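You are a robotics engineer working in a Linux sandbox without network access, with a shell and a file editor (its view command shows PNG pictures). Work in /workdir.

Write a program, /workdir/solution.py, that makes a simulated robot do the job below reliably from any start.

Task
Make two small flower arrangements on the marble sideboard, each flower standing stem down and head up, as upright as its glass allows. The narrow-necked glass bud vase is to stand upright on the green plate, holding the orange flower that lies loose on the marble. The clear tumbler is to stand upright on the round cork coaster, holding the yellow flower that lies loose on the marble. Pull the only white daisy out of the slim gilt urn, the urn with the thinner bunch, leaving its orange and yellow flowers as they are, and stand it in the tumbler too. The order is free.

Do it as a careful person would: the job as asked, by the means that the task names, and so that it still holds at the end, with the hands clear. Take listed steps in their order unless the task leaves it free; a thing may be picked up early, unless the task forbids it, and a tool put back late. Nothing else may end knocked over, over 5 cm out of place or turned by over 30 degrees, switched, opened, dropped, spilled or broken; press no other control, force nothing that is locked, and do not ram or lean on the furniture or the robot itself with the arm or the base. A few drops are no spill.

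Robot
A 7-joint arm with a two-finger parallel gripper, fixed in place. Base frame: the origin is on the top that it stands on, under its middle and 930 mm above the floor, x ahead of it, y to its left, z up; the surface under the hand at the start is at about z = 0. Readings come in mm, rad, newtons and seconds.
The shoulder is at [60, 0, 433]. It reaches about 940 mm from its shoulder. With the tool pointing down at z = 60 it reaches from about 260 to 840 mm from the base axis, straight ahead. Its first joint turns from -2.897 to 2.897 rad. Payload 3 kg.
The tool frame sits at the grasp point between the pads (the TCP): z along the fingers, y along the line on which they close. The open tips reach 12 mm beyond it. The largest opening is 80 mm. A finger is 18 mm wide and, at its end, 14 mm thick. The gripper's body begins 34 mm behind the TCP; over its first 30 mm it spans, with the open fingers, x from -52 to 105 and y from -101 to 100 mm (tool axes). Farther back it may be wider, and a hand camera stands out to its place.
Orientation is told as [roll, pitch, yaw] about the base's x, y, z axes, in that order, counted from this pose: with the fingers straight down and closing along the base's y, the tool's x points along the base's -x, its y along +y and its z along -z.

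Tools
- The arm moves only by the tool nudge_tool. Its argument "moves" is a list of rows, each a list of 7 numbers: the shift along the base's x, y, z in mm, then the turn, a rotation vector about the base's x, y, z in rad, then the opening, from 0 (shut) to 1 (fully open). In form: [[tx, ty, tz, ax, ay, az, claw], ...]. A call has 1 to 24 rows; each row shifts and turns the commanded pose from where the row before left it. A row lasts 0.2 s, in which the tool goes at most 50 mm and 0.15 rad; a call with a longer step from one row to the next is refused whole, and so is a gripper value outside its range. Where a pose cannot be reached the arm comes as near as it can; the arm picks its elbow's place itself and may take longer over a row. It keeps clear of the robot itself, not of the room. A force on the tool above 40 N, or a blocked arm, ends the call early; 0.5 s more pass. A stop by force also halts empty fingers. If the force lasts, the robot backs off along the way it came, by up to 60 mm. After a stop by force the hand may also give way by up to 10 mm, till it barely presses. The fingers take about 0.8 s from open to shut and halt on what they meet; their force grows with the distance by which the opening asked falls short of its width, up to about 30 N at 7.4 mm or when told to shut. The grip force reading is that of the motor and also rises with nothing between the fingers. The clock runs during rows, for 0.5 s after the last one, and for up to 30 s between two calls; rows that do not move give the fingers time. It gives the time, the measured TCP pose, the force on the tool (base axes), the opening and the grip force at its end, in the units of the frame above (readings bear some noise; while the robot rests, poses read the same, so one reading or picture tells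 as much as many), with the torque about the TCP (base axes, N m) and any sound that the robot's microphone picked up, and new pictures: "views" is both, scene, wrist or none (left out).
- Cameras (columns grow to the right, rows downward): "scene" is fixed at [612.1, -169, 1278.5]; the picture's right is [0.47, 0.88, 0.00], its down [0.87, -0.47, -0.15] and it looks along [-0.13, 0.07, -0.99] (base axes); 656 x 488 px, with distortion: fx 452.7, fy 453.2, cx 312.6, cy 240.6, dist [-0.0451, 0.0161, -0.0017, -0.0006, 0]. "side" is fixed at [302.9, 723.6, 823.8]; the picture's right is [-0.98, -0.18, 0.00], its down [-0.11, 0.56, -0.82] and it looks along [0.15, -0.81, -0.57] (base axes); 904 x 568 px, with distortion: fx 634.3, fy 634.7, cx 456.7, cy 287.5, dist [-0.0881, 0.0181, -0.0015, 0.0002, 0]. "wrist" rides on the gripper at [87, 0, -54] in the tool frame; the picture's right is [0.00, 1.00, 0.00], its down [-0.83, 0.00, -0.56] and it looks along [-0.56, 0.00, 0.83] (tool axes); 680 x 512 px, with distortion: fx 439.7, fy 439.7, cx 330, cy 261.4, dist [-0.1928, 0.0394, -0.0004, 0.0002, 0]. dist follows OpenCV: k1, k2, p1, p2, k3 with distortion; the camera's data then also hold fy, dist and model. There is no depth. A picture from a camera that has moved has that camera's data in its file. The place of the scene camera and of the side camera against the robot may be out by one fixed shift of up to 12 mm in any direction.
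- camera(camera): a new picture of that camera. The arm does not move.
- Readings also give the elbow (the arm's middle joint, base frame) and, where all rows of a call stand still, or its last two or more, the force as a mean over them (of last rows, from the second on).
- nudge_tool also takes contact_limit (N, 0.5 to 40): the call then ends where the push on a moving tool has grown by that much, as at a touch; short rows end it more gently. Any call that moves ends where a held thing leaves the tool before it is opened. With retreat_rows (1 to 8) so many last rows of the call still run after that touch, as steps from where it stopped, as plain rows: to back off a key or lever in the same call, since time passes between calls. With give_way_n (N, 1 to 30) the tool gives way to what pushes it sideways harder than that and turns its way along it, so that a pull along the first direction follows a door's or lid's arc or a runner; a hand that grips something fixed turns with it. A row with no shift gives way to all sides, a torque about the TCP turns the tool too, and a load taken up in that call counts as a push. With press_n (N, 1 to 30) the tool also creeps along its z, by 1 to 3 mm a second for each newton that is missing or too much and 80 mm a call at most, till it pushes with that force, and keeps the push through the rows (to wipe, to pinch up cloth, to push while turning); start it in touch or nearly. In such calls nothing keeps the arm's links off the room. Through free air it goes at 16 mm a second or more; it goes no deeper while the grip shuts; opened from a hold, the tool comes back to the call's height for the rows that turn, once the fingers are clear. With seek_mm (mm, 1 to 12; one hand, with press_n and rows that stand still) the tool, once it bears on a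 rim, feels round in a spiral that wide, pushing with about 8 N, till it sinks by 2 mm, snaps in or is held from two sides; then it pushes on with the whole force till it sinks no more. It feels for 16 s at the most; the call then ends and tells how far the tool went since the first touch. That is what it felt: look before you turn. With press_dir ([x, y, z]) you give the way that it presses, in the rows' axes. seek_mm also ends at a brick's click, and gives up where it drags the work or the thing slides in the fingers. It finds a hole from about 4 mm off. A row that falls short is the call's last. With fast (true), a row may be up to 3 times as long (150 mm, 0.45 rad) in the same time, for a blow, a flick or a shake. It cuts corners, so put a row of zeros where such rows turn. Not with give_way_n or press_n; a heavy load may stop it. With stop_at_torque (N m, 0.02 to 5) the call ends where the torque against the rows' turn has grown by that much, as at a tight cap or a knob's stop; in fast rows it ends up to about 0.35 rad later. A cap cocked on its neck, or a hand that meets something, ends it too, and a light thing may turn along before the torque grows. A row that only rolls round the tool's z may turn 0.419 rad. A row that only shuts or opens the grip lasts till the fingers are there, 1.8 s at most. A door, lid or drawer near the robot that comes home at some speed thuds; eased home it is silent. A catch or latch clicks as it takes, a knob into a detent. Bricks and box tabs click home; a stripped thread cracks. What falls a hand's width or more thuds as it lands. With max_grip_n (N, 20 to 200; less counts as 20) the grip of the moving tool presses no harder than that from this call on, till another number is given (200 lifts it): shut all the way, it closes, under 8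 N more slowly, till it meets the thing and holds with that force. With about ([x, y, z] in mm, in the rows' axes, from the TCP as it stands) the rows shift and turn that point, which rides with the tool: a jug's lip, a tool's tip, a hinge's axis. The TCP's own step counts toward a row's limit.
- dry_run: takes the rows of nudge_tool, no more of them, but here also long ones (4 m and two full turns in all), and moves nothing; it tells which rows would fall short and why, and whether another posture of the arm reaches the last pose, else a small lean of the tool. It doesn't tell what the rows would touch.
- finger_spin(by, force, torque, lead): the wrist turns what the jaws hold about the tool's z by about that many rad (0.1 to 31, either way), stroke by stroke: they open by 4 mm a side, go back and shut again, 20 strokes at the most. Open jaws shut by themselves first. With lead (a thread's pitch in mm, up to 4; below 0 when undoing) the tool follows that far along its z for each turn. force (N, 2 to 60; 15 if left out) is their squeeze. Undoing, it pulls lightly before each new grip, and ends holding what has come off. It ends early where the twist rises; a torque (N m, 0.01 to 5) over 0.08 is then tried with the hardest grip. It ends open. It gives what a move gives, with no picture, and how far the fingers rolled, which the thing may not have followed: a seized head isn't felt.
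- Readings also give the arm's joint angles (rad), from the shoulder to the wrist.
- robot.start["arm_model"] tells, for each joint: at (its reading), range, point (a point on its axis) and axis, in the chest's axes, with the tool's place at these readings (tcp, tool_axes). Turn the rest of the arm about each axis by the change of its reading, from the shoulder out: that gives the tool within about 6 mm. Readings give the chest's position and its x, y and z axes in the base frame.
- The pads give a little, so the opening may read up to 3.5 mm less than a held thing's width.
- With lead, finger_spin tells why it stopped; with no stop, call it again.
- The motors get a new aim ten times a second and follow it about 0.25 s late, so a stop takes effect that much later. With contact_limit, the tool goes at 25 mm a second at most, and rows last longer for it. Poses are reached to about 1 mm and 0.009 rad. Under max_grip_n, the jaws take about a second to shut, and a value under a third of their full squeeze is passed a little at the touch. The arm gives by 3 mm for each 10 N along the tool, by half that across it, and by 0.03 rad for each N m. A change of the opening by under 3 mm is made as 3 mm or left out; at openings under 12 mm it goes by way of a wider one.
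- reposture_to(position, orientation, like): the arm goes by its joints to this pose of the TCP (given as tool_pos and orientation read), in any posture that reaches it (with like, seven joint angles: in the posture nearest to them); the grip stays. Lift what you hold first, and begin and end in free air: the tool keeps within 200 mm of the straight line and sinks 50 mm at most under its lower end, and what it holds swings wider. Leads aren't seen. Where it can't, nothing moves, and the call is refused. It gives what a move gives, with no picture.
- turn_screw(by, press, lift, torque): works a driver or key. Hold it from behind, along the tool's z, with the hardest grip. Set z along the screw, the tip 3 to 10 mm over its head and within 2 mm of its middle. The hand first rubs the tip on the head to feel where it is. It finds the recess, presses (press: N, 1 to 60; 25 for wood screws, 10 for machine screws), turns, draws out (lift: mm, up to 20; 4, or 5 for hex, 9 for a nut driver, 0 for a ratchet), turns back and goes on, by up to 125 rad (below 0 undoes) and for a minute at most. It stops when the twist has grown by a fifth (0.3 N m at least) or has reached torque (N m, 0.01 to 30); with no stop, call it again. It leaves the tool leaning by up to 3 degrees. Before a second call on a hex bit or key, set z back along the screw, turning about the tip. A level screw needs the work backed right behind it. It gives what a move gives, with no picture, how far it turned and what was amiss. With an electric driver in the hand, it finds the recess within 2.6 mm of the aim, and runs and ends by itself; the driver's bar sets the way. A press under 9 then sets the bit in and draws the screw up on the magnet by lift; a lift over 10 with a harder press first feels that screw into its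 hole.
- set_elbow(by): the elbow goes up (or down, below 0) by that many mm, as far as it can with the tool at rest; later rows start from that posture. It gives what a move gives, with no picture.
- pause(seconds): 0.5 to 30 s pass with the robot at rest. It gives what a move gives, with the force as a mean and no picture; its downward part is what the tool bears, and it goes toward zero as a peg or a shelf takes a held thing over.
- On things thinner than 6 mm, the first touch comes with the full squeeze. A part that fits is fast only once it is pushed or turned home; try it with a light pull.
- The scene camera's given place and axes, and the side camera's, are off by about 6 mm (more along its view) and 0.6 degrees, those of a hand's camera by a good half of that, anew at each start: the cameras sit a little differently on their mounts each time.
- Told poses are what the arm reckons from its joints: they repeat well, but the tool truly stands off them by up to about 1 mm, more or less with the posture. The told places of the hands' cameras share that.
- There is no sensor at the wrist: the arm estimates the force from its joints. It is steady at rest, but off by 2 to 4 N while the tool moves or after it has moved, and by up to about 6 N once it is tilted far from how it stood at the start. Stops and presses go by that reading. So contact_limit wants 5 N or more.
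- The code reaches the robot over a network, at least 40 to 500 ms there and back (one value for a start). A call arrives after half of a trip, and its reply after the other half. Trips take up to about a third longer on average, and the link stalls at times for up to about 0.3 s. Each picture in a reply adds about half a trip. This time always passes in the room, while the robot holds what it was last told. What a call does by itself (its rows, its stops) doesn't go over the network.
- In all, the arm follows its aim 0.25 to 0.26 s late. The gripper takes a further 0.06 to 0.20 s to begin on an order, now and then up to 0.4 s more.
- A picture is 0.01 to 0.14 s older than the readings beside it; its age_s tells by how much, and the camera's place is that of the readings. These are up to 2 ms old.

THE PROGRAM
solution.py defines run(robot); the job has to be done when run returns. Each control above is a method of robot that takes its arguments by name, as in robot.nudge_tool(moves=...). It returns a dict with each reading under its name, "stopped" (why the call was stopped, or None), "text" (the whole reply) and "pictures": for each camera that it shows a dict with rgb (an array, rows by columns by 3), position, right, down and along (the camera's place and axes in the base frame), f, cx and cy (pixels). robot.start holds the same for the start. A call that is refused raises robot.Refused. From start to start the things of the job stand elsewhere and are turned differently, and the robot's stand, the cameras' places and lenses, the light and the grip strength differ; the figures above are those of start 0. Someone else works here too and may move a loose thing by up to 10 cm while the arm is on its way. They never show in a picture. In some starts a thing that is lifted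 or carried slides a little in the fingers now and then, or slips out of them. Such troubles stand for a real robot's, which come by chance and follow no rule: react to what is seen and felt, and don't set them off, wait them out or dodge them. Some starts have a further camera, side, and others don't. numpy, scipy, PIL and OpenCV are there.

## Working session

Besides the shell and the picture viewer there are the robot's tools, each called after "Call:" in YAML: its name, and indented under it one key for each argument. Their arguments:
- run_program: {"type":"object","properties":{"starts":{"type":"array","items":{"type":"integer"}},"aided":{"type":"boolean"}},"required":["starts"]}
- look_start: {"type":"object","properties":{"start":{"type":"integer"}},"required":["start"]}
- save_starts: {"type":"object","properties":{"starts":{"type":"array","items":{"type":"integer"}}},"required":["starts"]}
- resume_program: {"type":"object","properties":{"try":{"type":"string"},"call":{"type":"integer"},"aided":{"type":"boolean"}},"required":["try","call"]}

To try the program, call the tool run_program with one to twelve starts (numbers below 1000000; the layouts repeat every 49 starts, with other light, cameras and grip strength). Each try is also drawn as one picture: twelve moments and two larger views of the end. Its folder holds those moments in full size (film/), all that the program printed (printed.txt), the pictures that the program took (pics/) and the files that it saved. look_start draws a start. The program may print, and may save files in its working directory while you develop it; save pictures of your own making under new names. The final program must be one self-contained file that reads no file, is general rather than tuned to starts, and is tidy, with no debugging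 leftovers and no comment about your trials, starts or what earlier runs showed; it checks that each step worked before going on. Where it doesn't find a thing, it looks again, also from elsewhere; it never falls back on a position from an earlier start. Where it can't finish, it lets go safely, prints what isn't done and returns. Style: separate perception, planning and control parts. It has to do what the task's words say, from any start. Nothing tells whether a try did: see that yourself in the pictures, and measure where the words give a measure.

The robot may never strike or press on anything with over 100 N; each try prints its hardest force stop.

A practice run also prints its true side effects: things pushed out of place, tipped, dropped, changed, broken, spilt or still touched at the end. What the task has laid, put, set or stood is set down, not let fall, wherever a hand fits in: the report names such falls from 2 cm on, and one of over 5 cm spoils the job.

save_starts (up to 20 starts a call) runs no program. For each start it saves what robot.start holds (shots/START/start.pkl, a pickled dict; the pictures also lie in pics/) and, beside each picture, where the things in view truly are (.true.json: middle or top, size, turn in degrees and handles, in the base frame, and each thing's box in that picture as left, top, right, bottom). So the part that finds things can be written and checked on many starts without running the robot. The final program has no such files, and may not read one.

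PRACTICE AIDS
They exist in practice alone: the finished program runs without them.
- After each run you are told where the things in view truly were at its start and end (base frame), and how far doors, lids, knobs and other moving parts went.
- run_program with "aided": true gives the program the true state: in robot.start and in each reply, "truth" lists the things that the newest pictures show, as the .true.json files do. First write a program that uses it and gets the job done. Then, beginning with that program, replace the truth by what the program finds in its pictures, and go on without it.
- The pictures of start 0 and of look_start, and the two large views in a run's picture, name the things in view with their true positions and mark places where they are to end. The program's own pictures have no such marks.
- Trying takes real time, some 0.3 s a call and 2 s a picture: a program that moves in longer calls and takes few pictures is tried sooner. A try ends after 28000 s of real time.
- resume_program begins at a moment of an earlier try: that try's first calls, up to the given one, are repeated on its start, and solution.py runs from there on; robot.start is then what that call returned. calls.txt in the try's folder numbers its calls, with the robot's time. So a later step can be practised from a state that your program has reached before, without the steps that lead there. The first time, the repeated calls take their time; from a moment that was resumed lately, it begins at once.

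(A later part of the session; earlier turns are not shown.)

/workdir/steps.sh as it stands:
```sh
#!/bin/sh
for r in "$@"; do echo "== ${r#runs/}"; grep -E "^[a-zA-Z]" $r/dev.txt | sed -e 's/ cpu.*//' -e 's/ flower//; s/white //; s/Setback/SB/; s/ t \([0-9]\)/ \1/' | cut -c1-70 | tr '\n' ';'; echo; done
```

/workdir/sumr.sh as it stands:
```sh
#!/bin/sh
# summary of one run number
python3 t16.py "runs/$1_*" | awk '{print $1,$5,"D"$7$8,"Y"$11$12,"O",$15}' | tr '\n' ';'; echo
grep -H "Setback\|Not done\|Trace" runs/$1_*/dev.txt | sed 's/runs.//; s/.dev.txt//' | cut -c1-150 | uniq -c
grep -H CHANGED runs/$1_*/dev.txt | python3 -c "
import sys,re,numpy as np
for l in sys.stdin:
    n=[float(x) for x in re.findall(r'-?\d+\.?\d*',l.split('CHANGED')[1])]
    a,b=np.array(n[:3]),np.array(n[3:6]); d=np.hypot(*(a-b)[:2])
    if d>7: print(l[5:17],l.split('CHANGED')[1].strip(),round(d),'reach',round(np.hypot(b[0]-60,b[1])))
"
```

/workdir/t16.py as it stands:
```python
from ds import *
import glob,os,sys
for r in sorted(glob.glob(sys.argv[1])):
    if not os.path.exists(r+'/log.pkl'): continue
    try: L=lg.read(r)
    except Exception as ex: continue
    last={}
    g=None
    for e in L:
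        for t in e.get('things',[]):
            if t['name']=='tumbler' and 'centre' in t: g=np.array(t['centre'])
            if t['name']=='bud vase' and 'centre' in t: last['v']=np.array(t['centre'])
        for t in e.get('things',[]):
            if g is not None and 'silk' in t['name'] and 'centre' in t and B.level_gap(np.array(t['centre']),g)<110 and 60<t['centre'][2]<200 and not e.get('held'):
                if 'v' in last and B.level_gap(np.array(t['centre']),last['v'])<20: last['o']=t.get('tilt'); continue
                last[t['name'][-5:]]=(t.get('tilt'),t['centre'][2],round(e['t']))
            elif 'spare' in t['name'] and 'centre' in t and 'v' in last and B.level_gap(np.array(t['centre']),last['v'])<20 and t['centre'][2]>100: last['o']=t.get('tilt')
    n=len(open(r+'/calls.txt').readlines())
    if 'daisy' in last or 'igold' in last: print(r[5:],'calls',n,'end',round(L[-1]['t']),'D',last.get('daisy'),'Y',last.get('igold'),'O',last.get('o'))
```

Call:
run_program:
  starts: [40,43,44,45,46,47,48,24,25,14,21,4]
  aided: true

```text
start 40: the program ran to its end; ended at 418 s after 224 calls; force stops 0; side effects: none; picture: runs/040_start40/film.png
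truly, at the start (base frame, mm): spare silk marigold middle [380.0, -16.0, 13.0], turned 180.0 degrees; bud vase top [486.0, -43.0, 12.0], turned -151.0 degrees; bud vase middle [486.0, -43.0, 75.0], turned -151.0 degrees; side plate top [756.0, 33.0, 6.0], turned -1.0 degrees; tumbler middle [855.0, -130.0, 46.0], turned 20.0 degrees; coaster top [588.0, -235.0, 6.0], turned 77.0 degrees; silk daisy middle [138.0, -235.0, 319.0], turned -180.0 degrees; tumbler top [855.0, -130.0, 12.0], turned 20.0 degrees; spare silk marigold middle [260.0, -16.0, 13.0], turned 180.0 degrees
truly, at the end (base frame, mm): spare silk marigold middle [749.0, 30.0, 133.0], turned 61.0 degrees; bud vase top [751.0, 29.0, 18.0], turned -101.0 degrees; bud vase middle [751.0, 29.0, 81.0], turned -101.0 degrees; side plate top [756.0, 33.0, 6.0], turned -1.0 degrees; tumbler middle [587.0, -234.0, 52.0], turned -62.0 degrees; coaster top [588.0, -235.0, 6.0], turned 77.0 degrees; silk daisy middle [530.0, -286.0, 103.0], turned -88.0 degrees; tumbler top [587.0, -234.0, 18.0], turned -62.0 degrees; spare silk marigold middle [577.0, -200.0, 133.0], turned 4.0 degrees; silk marigold middle [223.0, -192.0, 289.0], turned -180.0 degrees; silk marigold middle [243.0, -226.0, 288.0], turned 180.0 degrees; silk marigold middle [150.0, -178.0, 278.0], turned 180.0 degrees; silk marigold middle [253.0, -293.0, 282.0], turned -180.0 degrees
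truly, parts that move: silver drawer slides from 0 (shut) to 400 (open) mm: 0 at the start, 0 to 0 on the way, 0 at the end; drawer key turns from 0 (shut) to 90 (open) degrees: -0 at the start, -0 to -0 on the way, -0 at the end; silver drawer ring turns from 0 (shut) to 120 (open) degrees: 0 at the start, 0 to 0 on the way, 0 at the end; candle drawer ring turns from 0 (shut) to 120 (open) degrees: 0 at the start, 0 to 0 on the way, 0 at the end

start 43: the program ran to its end; ended at 387 s after 203 calls; force stops 0; side effects: none; picture: runs/040_start43/film.png
truly, at the start (base frame, mm): spare silk marigold middle [480.0, -16.0, 13.0], turned 180.0 degrees; bud vase top [543.0, -183.0, 12.0], turned 92.0 degrees; bud vase middle [543.0, -183.0, 75.0], turned 92.0 degrees; side plate top [678.0, 37.0, 6.0], turned 57.0 degrees; tumbler middle [896.0, -169.0, 46.0], turned 167.0 degrees; coaster top [698.0, -172.0, 6.0], turned 84.0 degrees; silk daisy middle [238.0, -235.0, 319.0], turned -180.0 degrees; tumbler top [896.0, -169.0, 12.0], turned 167.0 degrees; spare silk marigold middle [360.0, -16.0, 13.0], turned 180.0 degrees; silk marigold middle [323.0, -192.0, 289.0], turned -180.0 degrees; silk marigold middle [343.0, -226.0, 288.0], turned 180.0 degrees; silk marigold middle [250.0, -178.0, 278.0], turned 180.0 degrees; silk marigold middle [350.0, -216.0, 251.0], turned 180.0 degrees; silk marigold middle [353.0, -292.0, 282.0], turned -180.0 degrees; silk marigold middle [276.0, -179.0, 251.0], turned -180.0 degrees; silk marigold middle [353.0, -261.0, 251.0], turned -180.0 degrees
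truly, at the end (base frame, mm): spare silk marigold middle [677.0, 35.0, 133.0], turned 2.0 degrees; bud vase top [679.0, 36.0, 18.0], turned 92.0 degrees; bud vase middle [679.0, 36.0, 81.0], turned 92.0 degrees; side plate top [678.0, 37.0, 6.0], turned 57.0 degrees; tumbler middle [701.0, -174.0, 52.0], turned 116.0 degrees; coaster top [699.0, -173.0, 6.0], turned 84.0 degrees; silk daisy middle [660.0, -239.0, 104.0], turned -74.0 degrees; tumbler top [701.0, -174.0, 18.0], turned 116.0 degrees; spare silk marigold middle [726.0, -200.0, 132.0], turned 45.0 degrees; silk marigold middle [323.0, -192.0, 289.0], turned -180.0 degrees; silk marigold middle [250.0, -178.0, 278.0], turned 180.0 degrees; silk marigold middle [343.0, -226.0, 288.0], turned 180.0 degrees; silk marigold middle [196.0, -233.0, 287.0], turned -180.0 degrees; silk marigold middle [276.0, -179.0, 251.0], turned 180.0 degrees; silk marigold middle [353.0, -292.0, 282.0], turned -180.0 degrees
truly, parts that move: crystal drop turns from -50 (shut) to 50 (open) degrees: 0 at the start, 0 to 0 on the way, 0 at the end; crystal drop turns from -50 (shut) to 50 (open) degrees: -0 at the start, -0 to -0 on the way, -0 at the end; crystal drop turns from -50 (shut) to 50 (open) degrees: -0 at the start, -0 to -0 on the way, -0 at the end; crystal drop turns from -50 (shut) to 50 (open) degrees: 0 at the start, 0 to 0 on the way, 0 at the end; silver drawer slides from 0 (shut) to 400 (open) mm: 0 at the start, 0 to 0 on the way, 0 at the end; drawer key turns from 0 (shut) to 90 (open) degrees: -0 at the start, -0 to -0 on the way, -0 at the end; silver drawer ring turns from 0 (shut) to 120 (open) degrees: 0 at the start, 0 to 0 on the way, 0 at the end

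start 44: the program ran to its end; ended at 355 s after 194 calls; force stops 0; side effects: none; picture: runs/040_start44/film.png
truly, at the start (base frame, mm): spare silk marigold middle [328.0, -351.0, 13.0], turned 135.0 degrees; bud vase top [211.0, -520.0, 12.0], turned -10.0 degrees; bud vase middle [211.0, -520.0, 75.0], turned -10.0 degrees; side plate top [473.0, -453.0, 6.0], turned -14.0 degrees; tumbler middle [586.0, -651.0, 46.0], turned 145.0 degrees; coaster top [329.0, -665.0, 6.0], turned 123.0 degrees; silk daisy middle [3.0, -335.0, 319.0], turned 135.0 degrees; tumbler top [586.0, -651.0, 12.0], turned 145.0 degrees; spare silk marigold middle [243.0, -266.0, 13.0], turned 135.0 degrees; silk marigold middle [-1.0, -469.0, 285.0], turned 135.0 degrees; silk marigold middle [-56.0, -449.0, 288.0], turned 135.0 degrees; silk marigold middle [43.0, -456.0, 282.0], turned 135.0 degrees; silk marigold middle [83.0, -402.0, 288.0], turned 135.0 degrees; silk marigold middle [-82.0, -390.0, 283.0], turned 135.0 degrees; silk marigold middle [92.0, -364.0, 289.0], turned 135.0 degrees; silk marigold middle [-78.0, -349.0, 281.0], turned 135.0 degrees
truly, at the end (base frame, mm): spare silk marigold middle [475.0, -456.0, 133.0], turned -24.0 degrees; bud vase top [473.0, -454.0, 18.0], turned -10.0 degrees; bud vase middle [473.0, -454.0, 81.0], turned -10.0 degrees; side plate top [473.0, -453.0, 6.0], turned -14.0 degrees; tumbler middle [331.0, -660.0, 52.0], turned 118.0 degrees; coaster top [329.0, -665.0, 6.0], turned 123.0 degrees; silk daisy middle [254.0, -660.0, 104.0], turned -133.0 degrees; tumbler top [331.0, -660.0, 18.0], turned 118.0 degrees; spare silk marigold middle [329.0, -624.0, 132.0], turned 1.0 degrees; silk marigold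 middle [92.0, -364.0, 289.0], turned 135.0 degrees; silk marigold middle [51.0, -303.0, 278.0], turned 135.0 degrees; silk marigold middle [83.0, -402.0, 288.0], turned 135.0 degrees; silk marigold middle [-26.0, -303.0, 287.0], turned 135.0 degrees; silk marigold middle [69.0, -322.0, 251.0], turned 135.0 degrees; silk marigold middle [43.0, -456.0, 282.0], turned 135.0 degrees
truly, parts that move: silver drawer slides from 0 (shut) to 400 (open) mm: 0 at the start, 0 to 0 on the way, 0 at the end; drawer key turns from 0 (shut) to 90 (open) degrees: -0 at the start, -0 to -0 on the way, -0 at the end; silver drawer ring turns from 0 (shut) to 120 (open) degrees: 0 at the start, 0 to 0 on the way, 0 at the end

start 45: the program ran to its end; ended at 474 s after 263 calls; force stops 0; side effects: none; picture: runs/040_start45/film.png
truly, at the start (base frame, mm): spare silk marigold middle [480.0, -16.0, 13.0], turned 180.0 degrees; bud vase top [497.0, -192.0, 12.0], turned 118.0 degrees; bud vase middle [497.0, -192.0, 75.0], turned 118.0 degrees; side plate top [833.0, 71.0, 6.0], turned -93.0 degrees; tumbler middle [895.0, -219.0, 46.0], turned -48.0 degrees; coaster top [664.0, -183.0, 6.0], turned 90.0 degrees; silk daisy middle [238.0, -235.0, 319.0], turned -180.0 degrees; tumbler top [895.0, -219.0, 12.0], turned -48.0 degrees; spare silk marigold middle [360.0, -16.0, 13.0], turned 180.0 degrees; silk marigold middle [323.0, -192.0, 289.0], turned -180.0 degrees; silk marigold middle [343.0, -226.0, 288.0], turned 180.0 degrees; silk marigold middle [195.0, -233.0, 287.0], turned -180.0 degrees; silk marigold middle [353.0, -293.0, 282.0], turned -180.0 degrees; silk marigold middle [331.0, -332.0, 285.0], turned 180.0 degrees; silk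 marigold middle [277.0, -357.0, 288.0], turned 180.0 degrees; silk marigold middle [218.0, -334.0, 283.0], turned -180.0 degrees
truly, at the end (base frame, mm): spare silk marigold middle [831.0, 68.0, 133.0], turned 48.0 degrees; bud vase top [829.0, 69.0, 18.0], turned 164.0 degrees; bud vase middle [829.0, 69.0, 81.0], turned 164.0 degrees; side plate top [833.0, 71.0, 6.0], turned -93.0 degrees; tumbler middle [665.0, -176.0, 52.0], turned -108.0 degrees; coaster top [666.0, -182.0, 6.0], turned 90.0 degrees; silk daisy middle [631.0, -246.0, 104.0], turned -66.0 degrees; tumbler top [665.0, -176.0, 18.0], turned -108.0 degrees; spare silk marigold middle [646.0, -145.0, 132.0], turned 14.0 degrees; silk marigold middle [323.0, -192.0, 289.0], turned -180.0 degrees; silk marigold middle [250.0, -178.0, 278.0], turned 180.0 degrees; silk marigold middle [343.0, -226.0, 288.0], turned 180.0 degrees; silk marigold middle [195.0, -233.0, 287.0], turned -180.0 degrees; silk marigold middle [276.0, -180.0, 251.0], turned 180.0 degrees; silk marigold middle [353.0, -293.0, 282.0], turned -180.0 degrees
truly, parts that move: silver drawer slides from 0 (shut) to 400 (open) mm: 0 at the start, 0 to 0 on the way, 0 at the end; drawer key turns from 0 (shut) to 90 (open) degrees: -0 at the start, -0 to -0 on the way, -0 at the end; silver drawer ring turns from 0 (shut) to 120 (open) degrees: 0 at the start, 0 to 0 on the way, 0 at the end

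start 46: the program ran to its end; ended at 423 s after 199 calls; force stops 0; side effects: none; picture: runs/040_start46/film.png
truly, at the start (base frame, mm): spare silk marigold middle [328.0, -351.0, 13.0], turned 135.0 degrees; bud vase top [188.0, -519.0, 12.0], turned 40.0 degrees; bud vase middle [188.0, -519.0, 75.0], turned 40.0 degrees; side plate top [519.0, -450.0, 6.0], turned -48.0 degrees; tumbler middle [510.0, -726.0, 46.0], turned 178.0 degrees; coaster top [354.0, -612.0, 6.0], turned -129.0 degrees; silk daisy middle [3.0, -335.0, 319.0], turned 135.0 degrees; tumbler top [510.0, -726.0, 12.0], turned 178.0 degrees; spare silk marigold middle [243.0, -266.0, 13.0], turned 135.0 degrees; silk marigold middle [-1.0, -469.0, 285.0], turned 135.0 degrees; silk marigold middle [-56.0, -449.0, 288.0], turned 135.0 degrees; silk marigold middle [83.0, -402.0, 288.0], turned 135.0 degrees; silk marigold middle [43.0, -456.0, 282.0], turned 135.0 degrees; silk marigold middle [-82.0, -390.0, 283.0], turned 135.0 degrees; silk marigold middle [92.0, -364.0, 289.0], turned 135.0 degrees; silk marigold middle [-78.0, -349.0, 281.0], turned 135.0 degrees
truly, at the end (base frame, mm): spare silk marigold middle [518.0, -454.0, 133.0], turned -22.0 degrees; bud vase top [518.0, -451.0, 18.0], turned 40.0 degrees; bud vase middle [518.0, -451.0, 81.0], turned 40.0 degrees; side plate top [519.0, -450.0, 6.0], turned -48.0 degrees; tumbler middle [356.0, -609.0, 52.0], turned 156.0 degrees; coaster top [354.0, -611.0, 6.0], turned -129.0 degrees; silk daisy middle [281.0, -627.0, 104.0], turned -119.0 degrees; tumbler top [356.0, -609.0, 18.0], turned 156.0 degrees; spare silk marigold middle [356.0, -573.0, 132.0], turned 1.0 degrees; silk marigold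 middle [92.0, -364.0, 289.0], turned 135.0 degrees; silk marigold middle [51.0, -303.0, 278.0], turned 135.0 degrees; silk marigold middle [83.0, -402.0, 288.0], turned 135.0 degrees; silk marigold middle [-26.0, -303.0, 287.0], turned 135.0 degrees; silk marigold middle [69.0, -322.0, 251.0], turned 135.0 degrees; silk marigold middle [43.0, -456.0, 282.0], turned 135.0 degrees
truly, parts that move: crystal drop turns from -50 (shut) to 50 (open) degrees: 0 at the start, 0 to 0 on the way, 0 at the end; silver drawer slides from 0 (shut) to 400 (open) mm: 0 at the start, 0 to 0 on the way, 0 at the end; drawer key turns from 0 (shut) to 90 (open) degrees: -0 at the start, -0 to -0 on the way, -0 at the end; silver drawer ring turns from 0 (shut) to 120 (open) degrees: 0 at the start, 0 to 0 on the way, 0 at the end

start 47: the program ran to its end; ended at 385 s after 201 calls; force stops 0; side effects: none; picture: runs/040_start47/film.png
truly, at the start (base frame, mm): spare silk marigold middle [350.0, 328.0, 13.0], turned -135.0 degrees; bud vase top [492.0, 205.0, 12.0], turned -118.0 degrees; bud vase middle [492.0, 205.0, 75.0], turned -118.0 degrees; side plate top [605.0, 635.0, 6.0], turned 152.0 degrees; tumbler middle [781.0, 482.0, 46.0], turned -111.0 degrees; coaster top [509.0, 352.0, 6.0], turned 146.0 degrees; silk daisy middle [335.0, 3.0, 319.0], turned -135.0 degrees; tumbler top [781.0, 482.0, 12.0], turned -111.0 degrees; spare silk marigold middle [266.0, 243.0, 13.0], turned -135.0 degrees; silk marigold middle [364.0, 93.0, 289.0], turned -135.0 degrees; silk marigold middle [402.0, 83.0, 288.0], turned -135.0 degrees; silk marigold middle [401.0, 95.0, 251.0], turned -135.0 degrees; silk marigold middle [303.0, 51.0, 278.0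], turned -135.0 degrees
truly, at the end (base frame, mm): spare silk marigold middle [607.0, 640.0, 133.0], turned 87.0 degrees; bud vase top [608.0, 637.0, 18.0], turned -39.0 degrees; bud vase middle [608.0, 637.0, 81.0], turned -39.0 degrees; side plate top [605.0, 635.0, 6.0], turned 152.0 degrees; tumbler middle [499.0, 358.0, 52.0], turned -138.0 degrees; coaster top [508.0, 353.0, 6.0], turned 146.0 degrees; silk daisy middle [574.0, 372.0, 103.0], turned 57.0 degrees; tumbler top [499.0, 358.0, 18.0], turned -138.0 degrees; spare silk marigold middle [473.0, 383.0, 132.0], turned 33.0 degrees; silk marigold middle [364.0, 93.0, 289.0], turned -135.0 degrees; silk marigold middle [303.0, 51.0, 278.0], turned -135.0 degrees; silk marigold middle [402.0, 83.0, 288.0], turned -135.0 degrees; silk marigold middle [303.0, -26.0, 287.0], turned -135.0 degrees; silk marigold middle [322.0, 69.0, 251.0], turned -135.0 degrees; silk marigold middle [456.0, 43.0, 282.0], turned -135.0 degrees
truly, parts that move: silver drawer slides from 0 (shut) to 400 (open) mm: 0 at the start, 0 to 0 on the way, 0 at the end; silver drawer ring turns from 0 (shut) to 120 (open) degrees: 0 at the start, 0 to 0 on the way, 0 at the end; drawer key turns from 0 (shut) to 90 (open) degrees: -0 at the start, -0 to -0 on the way, -0 at the end

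start 48: the program ran to its end; ended at 368 s after 194 calls; force stops 0; side effects: none; picture: runs/040_start48/film.png
truly, at the start (base frame, mm): spare silk marigold middle [350.0, 328.0, 13.0], turned -135.0 degrees; bud vase top [458.0, 180.0, 12.0], turned -74.0 degrees; bud vase middle [458.0, 180.0, 75.0], turned -74.0 degrees; side plate top [569.0, 637.0, 6.0], turned 66.0 degrees; tumbler middle [752.0, 516.0, 46.0], turned -5.0 degrees; coaster top [615.0, 362.0, 6.0], turned -69.0 degrees; silk daisy middle [335.0, 3.0, 319.0], turned -135.0 degrees; tumbler top [752.0, 516.0, 12.0], turned -5.0 degrees; spare silk marigold middle [266.0, 243.0, 13.0], turned -135.0 degrees; silk marigold middle [364.0, 93.0, 289.0], turned -135.0 degrees; silk marigold middle [402.0, 83.0, 288.0], turned -135.0 degrees; silk marigold middle [303.0, 51.0, 278.0], turned -135.0 degrees; silk marigold middle [456.0, 43.0, 282.0], turned -135.0 degrees; silk marigold middle [401.0, 95.0, 251.0], turned -135.0 degrees; silk marigold middle [322.0, 69.0, 251.0], turned -135.0 degrees; silk marigold middle [434.0, 65.0, 251.0], turned -135.0 degrees
truly, at the end (base frame, mm): spare silk marigold middle [567.0, 637.0, 133.0], turned 100.0 degrees; bud vase top [569.0, 636.0, 18.0], turned -153.0 degrees; bud vase middle [569.0, 636.0, 81.0], turned -153.0 degrees; side plate top [569.0, 637.0, 6.0], turned 66.0 degrees; tumbler middle [615.0, 362.0, 52.0], turned -30.0 degrees; coaster top [615.0, 362.0, 6.0], turned -69.0 degrees; silk daisy middle [610.0, 286.0, 104.0], turned -48.0 degrees; tumbler top [615.0, 362.0, 18.0], turned -30.0 degrees; spare silk marigold middle [583.0, 380.0, 132.0], turned 49.0 degrees; silk marigold middle [364.0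, 93.0, 289.0], turned -135.0 degrees; silk marigold middle [303.0, 51.0, 278.0], turned -135.0 degrees; silk marigold middle [402.0, 83.0, 288.0], turned -135.0 degrees; silk marigold middle [303.0, -26.0, 287.0], turned -135.0 degrees; silk marigold middle [322.0, 69.0, 251.0], turned -135.0 degrees; silk marigold middle [456.0, 43.0, 282.0], turned -135.0 degrees
truly, parts that move: silver drawer slides from 0 (shut) to 400 (open) mm: 0 at the start, 0 to 0 on the way, 0 at the end; drawer key turns from 0 (shut) to 90 (open) degrees: -0 at the start, -0 to -0 on the way, -0 at the end; silver drawer ring turns from 0 (shut) to 120 (open) degrees: 0 at the start, 0 to 0 on the way, 0 at the end

start 24: the program ran to its end; ended at 435 s after 194 calls; force stops 0; side effects: none; picture: runs/040_start24/film.png
truly, at the start (base frame, mm): spare silk marigold middle [364.0, -315.0, 13.0], turned 135.0 degrees; bud vase top [169.0, -429.0, 12.0], turned -3.0 degrees; bud vase middle [169.0, -429.0, 75.0], turned -3.0 degrees; side plate top [501.0, -383.0, 6.0], turned 44.0 degrees; tumbler middle [615.0, -560.0, 46.0], turned 167.0 degrees; coaster top [393.0, -535.0, 6.0], turned 57.0 degrees; silk daisy middle [38.0, -299.0, 319.0], turned 135.0 degrees; tumbler top [615.0, -560.0, 12.0], turned 167.0 degrees; spare silk marigold middle [279.0, -230.0, 13.0], turned 135.0 degrees; silk marigold middle [-21.0, -413.0, 288.0], turned 135.0 degrees; silk marigold middle [-46.0, -355.0, 283.0], turned 135.0 degrees; silk marigold middle [35.0, -434.0, 285.0], turned 135.0 degrees; silk marigold middle [-42.0, -314.0, 281.0], turned 135.0 degrees; silk marigold middle [9.0, -267.0, 287.0], turned 135.0 degrees; silk marigold middle [78.0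, -421.0, 282.0], turned 135.0 degrees; silk marigold middle [118.0, -367.0, 288.0], turned 135.0 degrees
truly, at the end (base frame, mm): spare silk marigold middle [504.0, -385.0, 133.0], turned -44.0 degrees; bud vase top [502.0, -384.0, 18.0], turned 47.0 degrees; bud vase middle [502.0, -384.0, 81.0], turned 47.0 degrees; side plate top [501.0, -383.0, 6.0], turned 44.0 degrees; tumbler middle [394.0, -532.0, 52.0], turned 145.0 degrees; coaster top [393.0, -535.0, 6.0], turned 57.0 degrees; silk daisy middle [328.0, -571.0, 104.0], turned -104.0 degrees; tumbler top [394.0, -532.0, 18.0], turned 145.0 degrees; spare silk marigold middle [384.0, -498.0, 132.0], turned 15.0 degrees; silk marigold middle [128.0, -329.0, 289.0], turned 135.0 degrees; silk marigold middle [118.0, -367.0, 288.0], turned 135.0 degrees; silk marigold middle [87.0, -268.0, 278.0], turned 135.0 degrees; silk marigold middle [9.0, -267.0, 287.0], turned 135.0 degrees; silk marigold middle [78.0, -421.0, 282.0], turned 135.0 degrees; silk marigold middle [104.0, -287.0, 251.0], turned 135.0 degrees; silk marigold middle [35.0, -434.0, 285.0], turned 135.0 degrees
truly, parts that move: silver drawer slides from 0 (shut) to 400 (open) mm: 0 at the start, 0 to 0 on the way, 0 at the end; drawer key turns from 0 (shut) to 90 (open) degrees: -0 at the start, -0 to -0 on the way, -0 at the end; silver drawer ring turns from 0 (shut) to 120 (open) degrees: 0 at the start, 0 to 0 on the way, 0 at the end

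start 25: the program ran to its end; ended at 437 s after 220 calls; force stops 0; side effects: none; picture: runs/040_start25/film.png
truly, at the start (base frame, mm): spare silk marigold middle [380.0, -16.0, 13.0], turned 180.0 degrees; bud vase top [470.0, -175.0, 12.0], turned -8.0 degrees; bud vase middle [470.0, -175.0, 75.0], turned -8.0 degrees; side plate top [737.0, 72.0, 6.0], turned -95.0 degrees; tumbler middle [844.0, -141.0, 46.0], turned 138.0 degrees; coaster top [589.0, -171.0, 6.0], turned 173.0 degrees; silk daisy middle [138.0, -235.0, 319.0], turned -180.0 degrees; tumbler top [844.0, -141.0, 12.0], turned 138.0 degrees; spare silk marigold middle [260.0, -16.0, 13.0], turned 180.0 degrees; silk marigold middle [253.0, -293.0, 282.0], turned -180.0 degrees; silk marigold middle [243.0, -226.0, 288.0], turned 180.0 degrees; silk marigold middle [231.0, -332.0, 285.0], turned 180.0 degrees; silk marigold middle [223.0, -192.0, 289.0], turned -180.0 degrees; silk marigold middle [253.0, -261.0, 251.0], turned -180.0 degrees; silk marigold middle [249.0, -319.0, 254.0], turned -180.0 degrees; silk marigold middle [250.0, -216.0, 251.0], turned 180.0 degrees
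truly, at the end (base frame, mm): spare silk marigold middle [735.0, 68.0, 133.0], turned 51.0 degrees; bud vase top [732.0, 67.0, 18.0], turned -11.0 degrees; bud vase middle [732.0, 67.0, 81.0], turned -11.0 degrees; side plate top [737.0, 72.0, 6.0], turned -95.0 degrees; tumbler middle [587.0, -168.0, 52.0], turned 90.0 degrees; coaster top [589.0, -171.0, 6.0], turned 173.0 degrees; silk daisy middle [546.0, -233.0, 103.0], turned -74.0 degrees; tumbler top [587.0, -168.0, 18.0], turned 90.0 degrees; spare silk marigold middle [570.0, -137.0, 132.0], turned 6.0 degrees; silk marigold middle [223.0, -192.0, 289.0], turned -180.0 degrees; silk marigold middle [243.0, -226.0, 288.0], turned 180.0 degrees; silk marigold middle [150.0, -178.0, 278.0], turned 180.0 degrees; silk marigold middle [253.0, -293.0, 282.0], turned -180.0 degrees
truly, parts that move: silver drawer slides from 0 (shut) to 400 (open) mm: 0 at the start, 0 to 0 on the way, 0 at the end; drawer key turns from 0 (shut) to 90 (open) degrees: -0 at the start, -0 to -0 on the way, -0 at the end; silver drawer ring turns from 0 (shut) to 120 (open) degrees: 0 at the start, 0 to 0 on the way, 0 at the end

start 14: the program ran to its end; ended at 415 s after 197 calls; force stops 0; side effects: none; picture: runs/040_start14/film.png
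truly, at the start (base frame, mm): spare silk marigold middle [328.0, -351.0, 13.0], turned 135.0 degrees; bud vase top [192.0, -482.0, 12.0], turned 177.0 degrees; bud vase middle [192.0, -482.0, 75.0], turned 177.0 degrees; side plate top [506.0, -438.0, 6.0], turned -109.0 degrees; tumbler middle [559.0, -689.0, 46.0], turned -12.0 degrees; coaster top [378.0, -641.0, 6.0], turned -154.0 degrees; silk daisy middle [3.0, -335.0, 319.0], turned 135.0 degrees; spare silk marigold middle [243.0, -266.0, 13.0], turned 135.0 degrees; silk marigold middle [83.0, -402.0, 288.0], turned 135.0 degrees; silk marigold middle [92.0, -364.0, 289.0], turned 135.0 degrees; silk marigold middle [43.0, -456.0, 282.0], turned 135.0 degrees; silk marigold middle [51.0, -303.0, 278.0], turned 135.0 degrees; silk marigold middle [-1.0, -469.0, 285.0], turned 135.0 degrees; silk marigold middle [95.0, -401.0, 251.0], turned 135.0 degrees; silk marigold middle [65.0, -434.0, 251.0], turned 135.0 degrees; silk marigold middle [69.0, -322.0, 251.0], turned 135.0 degrees
truly, at the end (base frame, mm): spare silk marigold middle [504.0, -440.0, 133.0], turned -46.0 degrees; bud vase top [505.0, -438.0, 18.0], turned 177.0 degrees; bud vase middle [505.0, -438.0, 81.0], turned 177.0 degrees; side plate top [506.0, -438.0, 6.0], turned -109.0 degrees; tumbler middle [376.0, -637.0, 52.0], turned -37.0 degrees; coaster top [377.0, -641.0, 6.0], turned -154.0 degrees; silk daisy middle [307.0, -673.0, 104.0], turned -106.0 degrees; tumbler top [376.0, -637.0, 18.0], turned -37.0 degrees; spare silk marigold middle [366.0, -603.0, 133.0], turned 12.0 degrees; silk marigold middle [92.0, -364.0, 289.0], turned 135.0 degrees; silk marigold middle [51.0, -303.0, 278.0], turned 135.0 degrees; silk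 marigold middle [83.0, -402.0, 288.0], turned 135.0 degrees; silk marigold middle [-26.0, -303.0, 287.0], turned 135.0 degrees; silk marigold middle [69.0, -322.0, 251.0], turned 135.0 degrees; silk marigold middle [43.0, -456.0, 282.0], turned 135.0 degrees
truly, parts that move: drawer key turns from 0 (shut) to 90 (open) degrees: -0 at the start, -0 to -0 on the way, -0 at the end; silver drawer ring turns from 0 (shut) to 120 (open) degrees: 0 at the start, 0 to 0 on the way, 0 at the end

start 21: the program ran to its end; ended at 458 s after 213 calls; force stops 0; side effects: none; picture: runs/040_start21/film.png
truly, at the start (base frame, mm): spare silk marigold middle [328.0, -351.0, 13.0], turned 135.0 degrees; bud vase top [317.0, -642.0, 12.0], turned 33.0 degrees; bud vase middle [317.0, -642.0, 75.0], turned 33.0 degrees; side plate top [619.0, -600.0, 6.0], turned -21.0 degrees; tumbler middle [429.0, -767.0, 46.0], turned -24.0 degrees; coaster top [383.0, -458.0, 6.0], turned -134.0 degrees; silk daisy middle [3.0, -335.0, 319.0], turned 135.0 degrees; tumbler top [428.0, -767.0, 12.0], turned -24.0 degrees; spare silk marigold middle [243.0, -266.0, 13.0], turned 135.0 degrees
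truly, at the end (base frame, mm): spare silk marigold middle [618.0, -599.0, 133.0], turned -5.0 degrees; bud vase top [619.0, -601.0, 18.0], turned 58.0 degrees; bud vase middle [619.0, -601.0, 81.0], turned 58.0 degrees; side plate top [619.0, -600.0, 6.0], turned -21.0 degrees; tumbler middle [387.0, -450.0, 52.0], turned -51.0 degrees; coaster top [383.0, -457.0, 6.0], turned -134.0 degrees; silk daisy middle [373.0, -526.0, 103.0], turned -49.0 degrees; tumbler top [387.0, -450.0, 18.0], turned -51.0 degrees; spare silk marigold middle [412.0, -425.0, 132.0], turned -46.0 degrees; silk marigold middle [92.0, -364.0, 289.0], turned 135.0 degrees; silk marigold middle [51.0, -303.0, 278.0], turned 135.0 degrees; silk marigold middle [83.0, -402.0, 288.0], turned 135.0 degrees; silk marigold middle [-26.0, -303.0, 287.0], turned 135.0 degrees; silk marigold middle [69.0, -322.0, 251.0], turned 135.0 degrees; silk marigold middle [43.0, -456.0, 282.0], turned 135.0 degrees
truly, parts that move: silver drawer slides from 0 (shut) to 400 (open) mm: 0 at the start, 0 to 0 on the way, 0 at the end; silver drawer ring turns from 0 (shut) to 120 (open) degrees: 0 at the start, 0 to 0 on the way, 0 at the end; drawer key turns from 0 (shut) to 90 (open) degrees: -0 at the start, -0 to -0 on the way, -0 at the end

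start 4: the program ran to its end; ended at 465 s after 228 calls; force stops 0; side effects: none; picture: runs/040_start4/film.png
truly, at the start (base frame, mm): spare silk marigold middle [380.0, -16.0, 13.0], turned 180.0 degrees; bud vase top [341.0, -200.0, 12.0], turned 145.0 degrees; bud vase middle [341.0, -200.0, 75.0], turned 145.0 degrees; side plate top [629.0, 14.0, 6.0], turned 80.0 degrees; tumbler middle [851.0, -24.0, 46.0], turned -92.0 degrees; coaster top [820.0, -184.0, 6.0], turned 4.0 degrees; silk daisy middle [138.0, -235.0, 319.0], turned -180.0 degrees; tumbler top [851.0, -24.0, 12.0], turned -92.0 degrees; spare silk marigold middle [260.0, -16.0, 13.0], turned 180.0 degrees; silk marigold middle [223.0, -192.0, 289.0], turned -180.0 degrees; silk marigold middle [243.0, -226.0, 288.0], turned 180.0 degrees; silk marigold middle [250.0, -216.0, 251.0], turned 180.0 degrees; silk marigold middle [253.0, -293.0, 282.0], turned -180.0 degrees; silk marigold middle [150.0, -178.0, 278.0], turned 180.0 degrees; silk marigold middle [253.0, -261.0, 251.0], turned -180.0 degrees; silk marigold middle [176.0, -180.0, 251.0], turned 180.0 degrees
truly, at the end (base frame, mm): spare silk marigold middle [628.0, 15.0, 133.0], turned 16.0 degrees; bud vase top [630.0, 14.0, 18.0], turned -135.0 degrees; bud vase middle [630.0, 14.0, 81.0], turned -135.0 degrees; side plate top [629.0, 14.0, 6.0], turned 80.0 degrees; tumbler middle [820.0, -185.0, 52.0], turned -92.0 degrees; coaster top [820.0, -184.0, 6.0], turned 4.0 degrees; silk daisy middle [781.0, -251.0, 103.0], turned -75.0 degrees; tumbler top [820.0, -185.0, 18.0], turned -92.0 degrees; spare silk marigold middle [784.0, -176.0, 132.0], turned 67.0 degrees; silk marigold middle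 [223.0, -192.0, 289.0], turned -180.0 degrees; silk marigold middle [243.0, -226.0, 288.0], turned 180.0 degrees; silk marigold middle [150.0, -178.0, 278.0], turned 180.0 degrees; silk marigold middle [253.0, -293.0, 282.0], turned -180.0 degrees
truly, parts that move: drawer key turns from 0 (shut) to 90 (open) degrees: -0 at the start, -0 to -0 on the way, -0 at the end; silver drawer slides from 0 (shut) to 400 (open) mm: 0 at the start, 0 to 0 on the way, 0 at the end; silver drawer ring turns from 0 (shut) to 120 (open) degrees: 0 at the start, 0 to 0 on the way, 0 at the end; candle drawer ring turns from 0 (shut) to 120 (open) degrees: 0 at the start, 0 to 0 on the way, 0 at the end
```

```bash
cd /workdir && ./sumr.sh 040; cat runs/040_start47/printed.txt | tail; ./steps.sh runs/040_start45 | head -60
```

```text
040_start14 409 D(39,104.0, Y(3,133.0, O 4;040_start21 451 D(40,103.0, Y(3,132.0, O 3;040_start24 426 D(39,104.0, Y(3,132.0, O 2;040_start25 430 D(39,103.0, Y(3,132.0, O 2;040_start4 455 D(40,103.0, Y(4,132.0, O 4;040_start40 403 D(39,103.0, Y(3,133.0, O 3;040_start43 377 D(39,104.0, Y(3,132.0, O 2;040_start44 350 D(39,104.0, Y(3,132.0, O 2;040_start45 465 D(40,104.0, Y(4,132.0, O 5;040_start46 415 D(39,104.0, Y(3,132.0, O 3;040_start47 378 D(39,103.0, Y(4,132.0, O 2;040_start48 359 D(39,104.0, Y(3,132.0, O 2;
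      1 040_start45:Setback: a move ended early (stopped in row 10: the force on the tool changed by as much as was asked; the commanded pose now lies on the 
040_start44/ tumbler [ 325. -656.   58.] -> [ 331. -662.   52.] 0 8 reach 715
040_start45/ tumbler [ 667. -181.   52.] -> [ 674. -183.   52.] 0 7 reach 641
040_start45/ tumbler [ 673. -185.   52.] -> [ 677. -178.   52.] 0 8 reach 642
040_start45/ tumbler [ 668. -183.   52.] -> [ 665. -176.   52.] 0 8 reach 630
040_start47/ tumbler [505. 352.  52.] -> [499. 358.  52.] 0 8 reach 566
== 040_start45
search  1;pick_glass tumbler 15;place_glass tumbler 51;pick_glass bud vase 64;place_glass bud vase 87;inspect tumbler 102;pick_flower daisy 111;insert_flower daisy 143;SB: a move ended early (stopped in row 10: the force on the tool chang;insert_flower daisy 185;inspect tumbler 223;pick_glass tumbler 235;place_glass tumbler 263;inspect tumbler 273;pick_flower yellow 286;insert_flower yellow 306;inspect tumbler 354;inspect bud vase 364;pick_flower orange 374;insert_flower orange 394;inspect tumbler 439;inspect bud vase 450;go_to_lookout  465;Both arrangements are made.;END 473.6;
```

View /workdir/runs/040_start47/film.png

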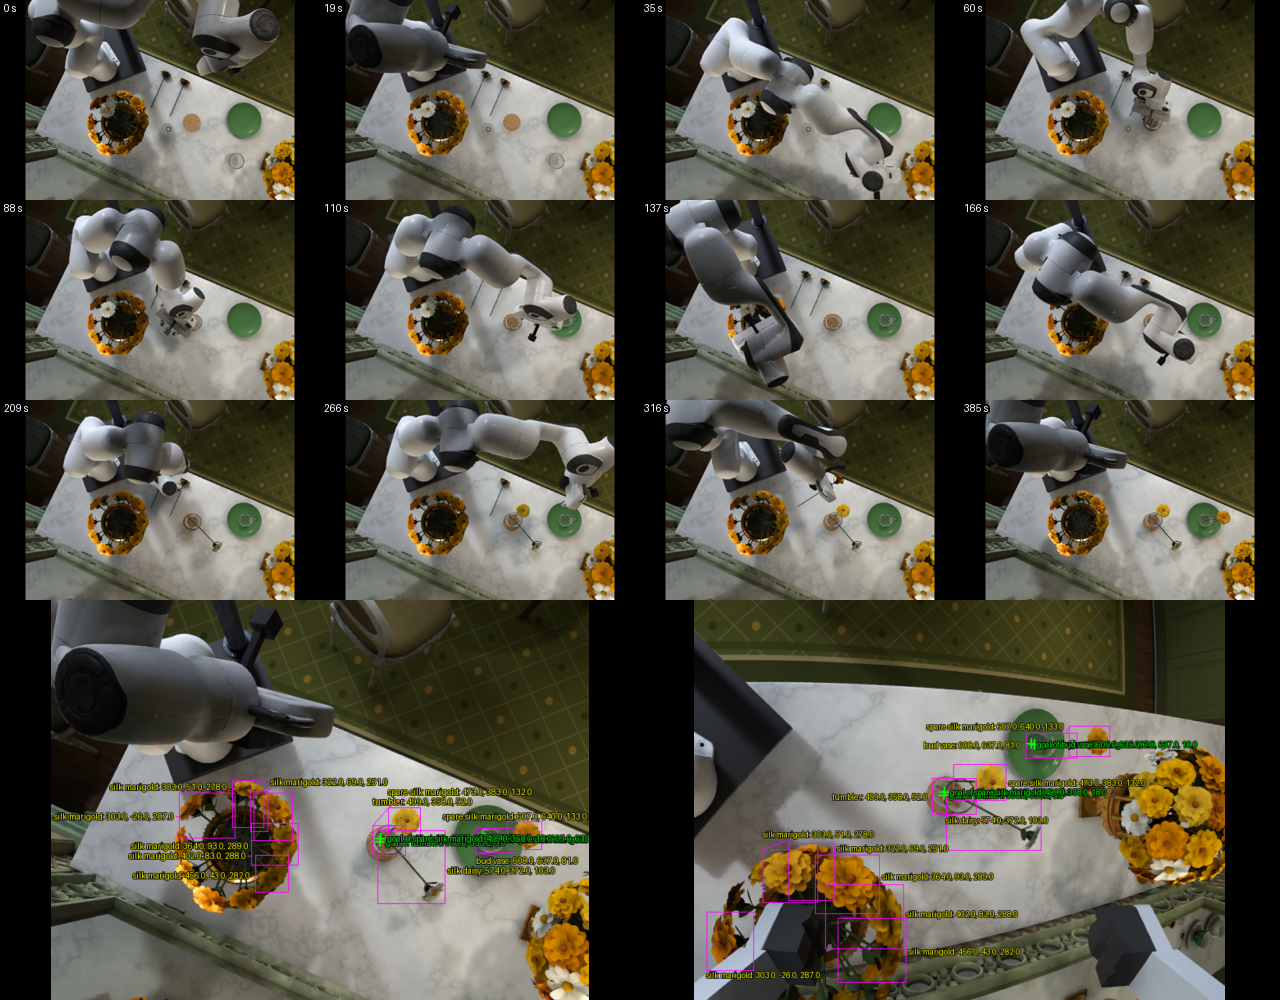

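```bash
cd /workdir && ls; ls runs/040_start47 x; grep -ril "leans" --include=*.txt --include=*.md --include=*.json . | head
```

```text
base.py
base_old.py
brief.sh
build.sh
carve.npz
circ.pkl
dev.py
ds.py
e.py
e1.py
e2.py
e3.py
e4.py
f1.txt
f2.txt
feas.py
idx.txt
inglass.pkl
kin_test.py
lg.py
m.png
mont.py
mounts.pkl
o.png
o1.txt
o2.txt
pics
runs
shots
solution.py
src
src_024
src_031
src_040
start0
steps.sh
sub.py
summ.py
summ2.py
sumr.sh
t.py
t1.py
t10.py
t11.py
t12.py
t13.py
t14.py
t15.py
t16.py
t17.py
t18.py
t19.py
t2.py
t20.py
t21.py
t22.py
t23.py
t24.py
t25.py
t26.py
t27.py
t28.py
t29.py
t3.py
t30.py
t31.py
t4.py
t5.py
t6.py
t7.py
t8.py
t9.py
tl.py
truelay.py
v
x
runs/040_start47:
calls.txt
dev.txt
film
film.png
log.pkl
pics
printed.txt
solution.py

x:
common.py
devwrap.py
e1.py
e2.py
e3.py
e3run.py
e4run.py
e5run.py
e6run.py
far.py
feel.py
hook.py
job0.py
job1.py
pushtest.py
seat.py
stand.py
tum.py
wall.py
```

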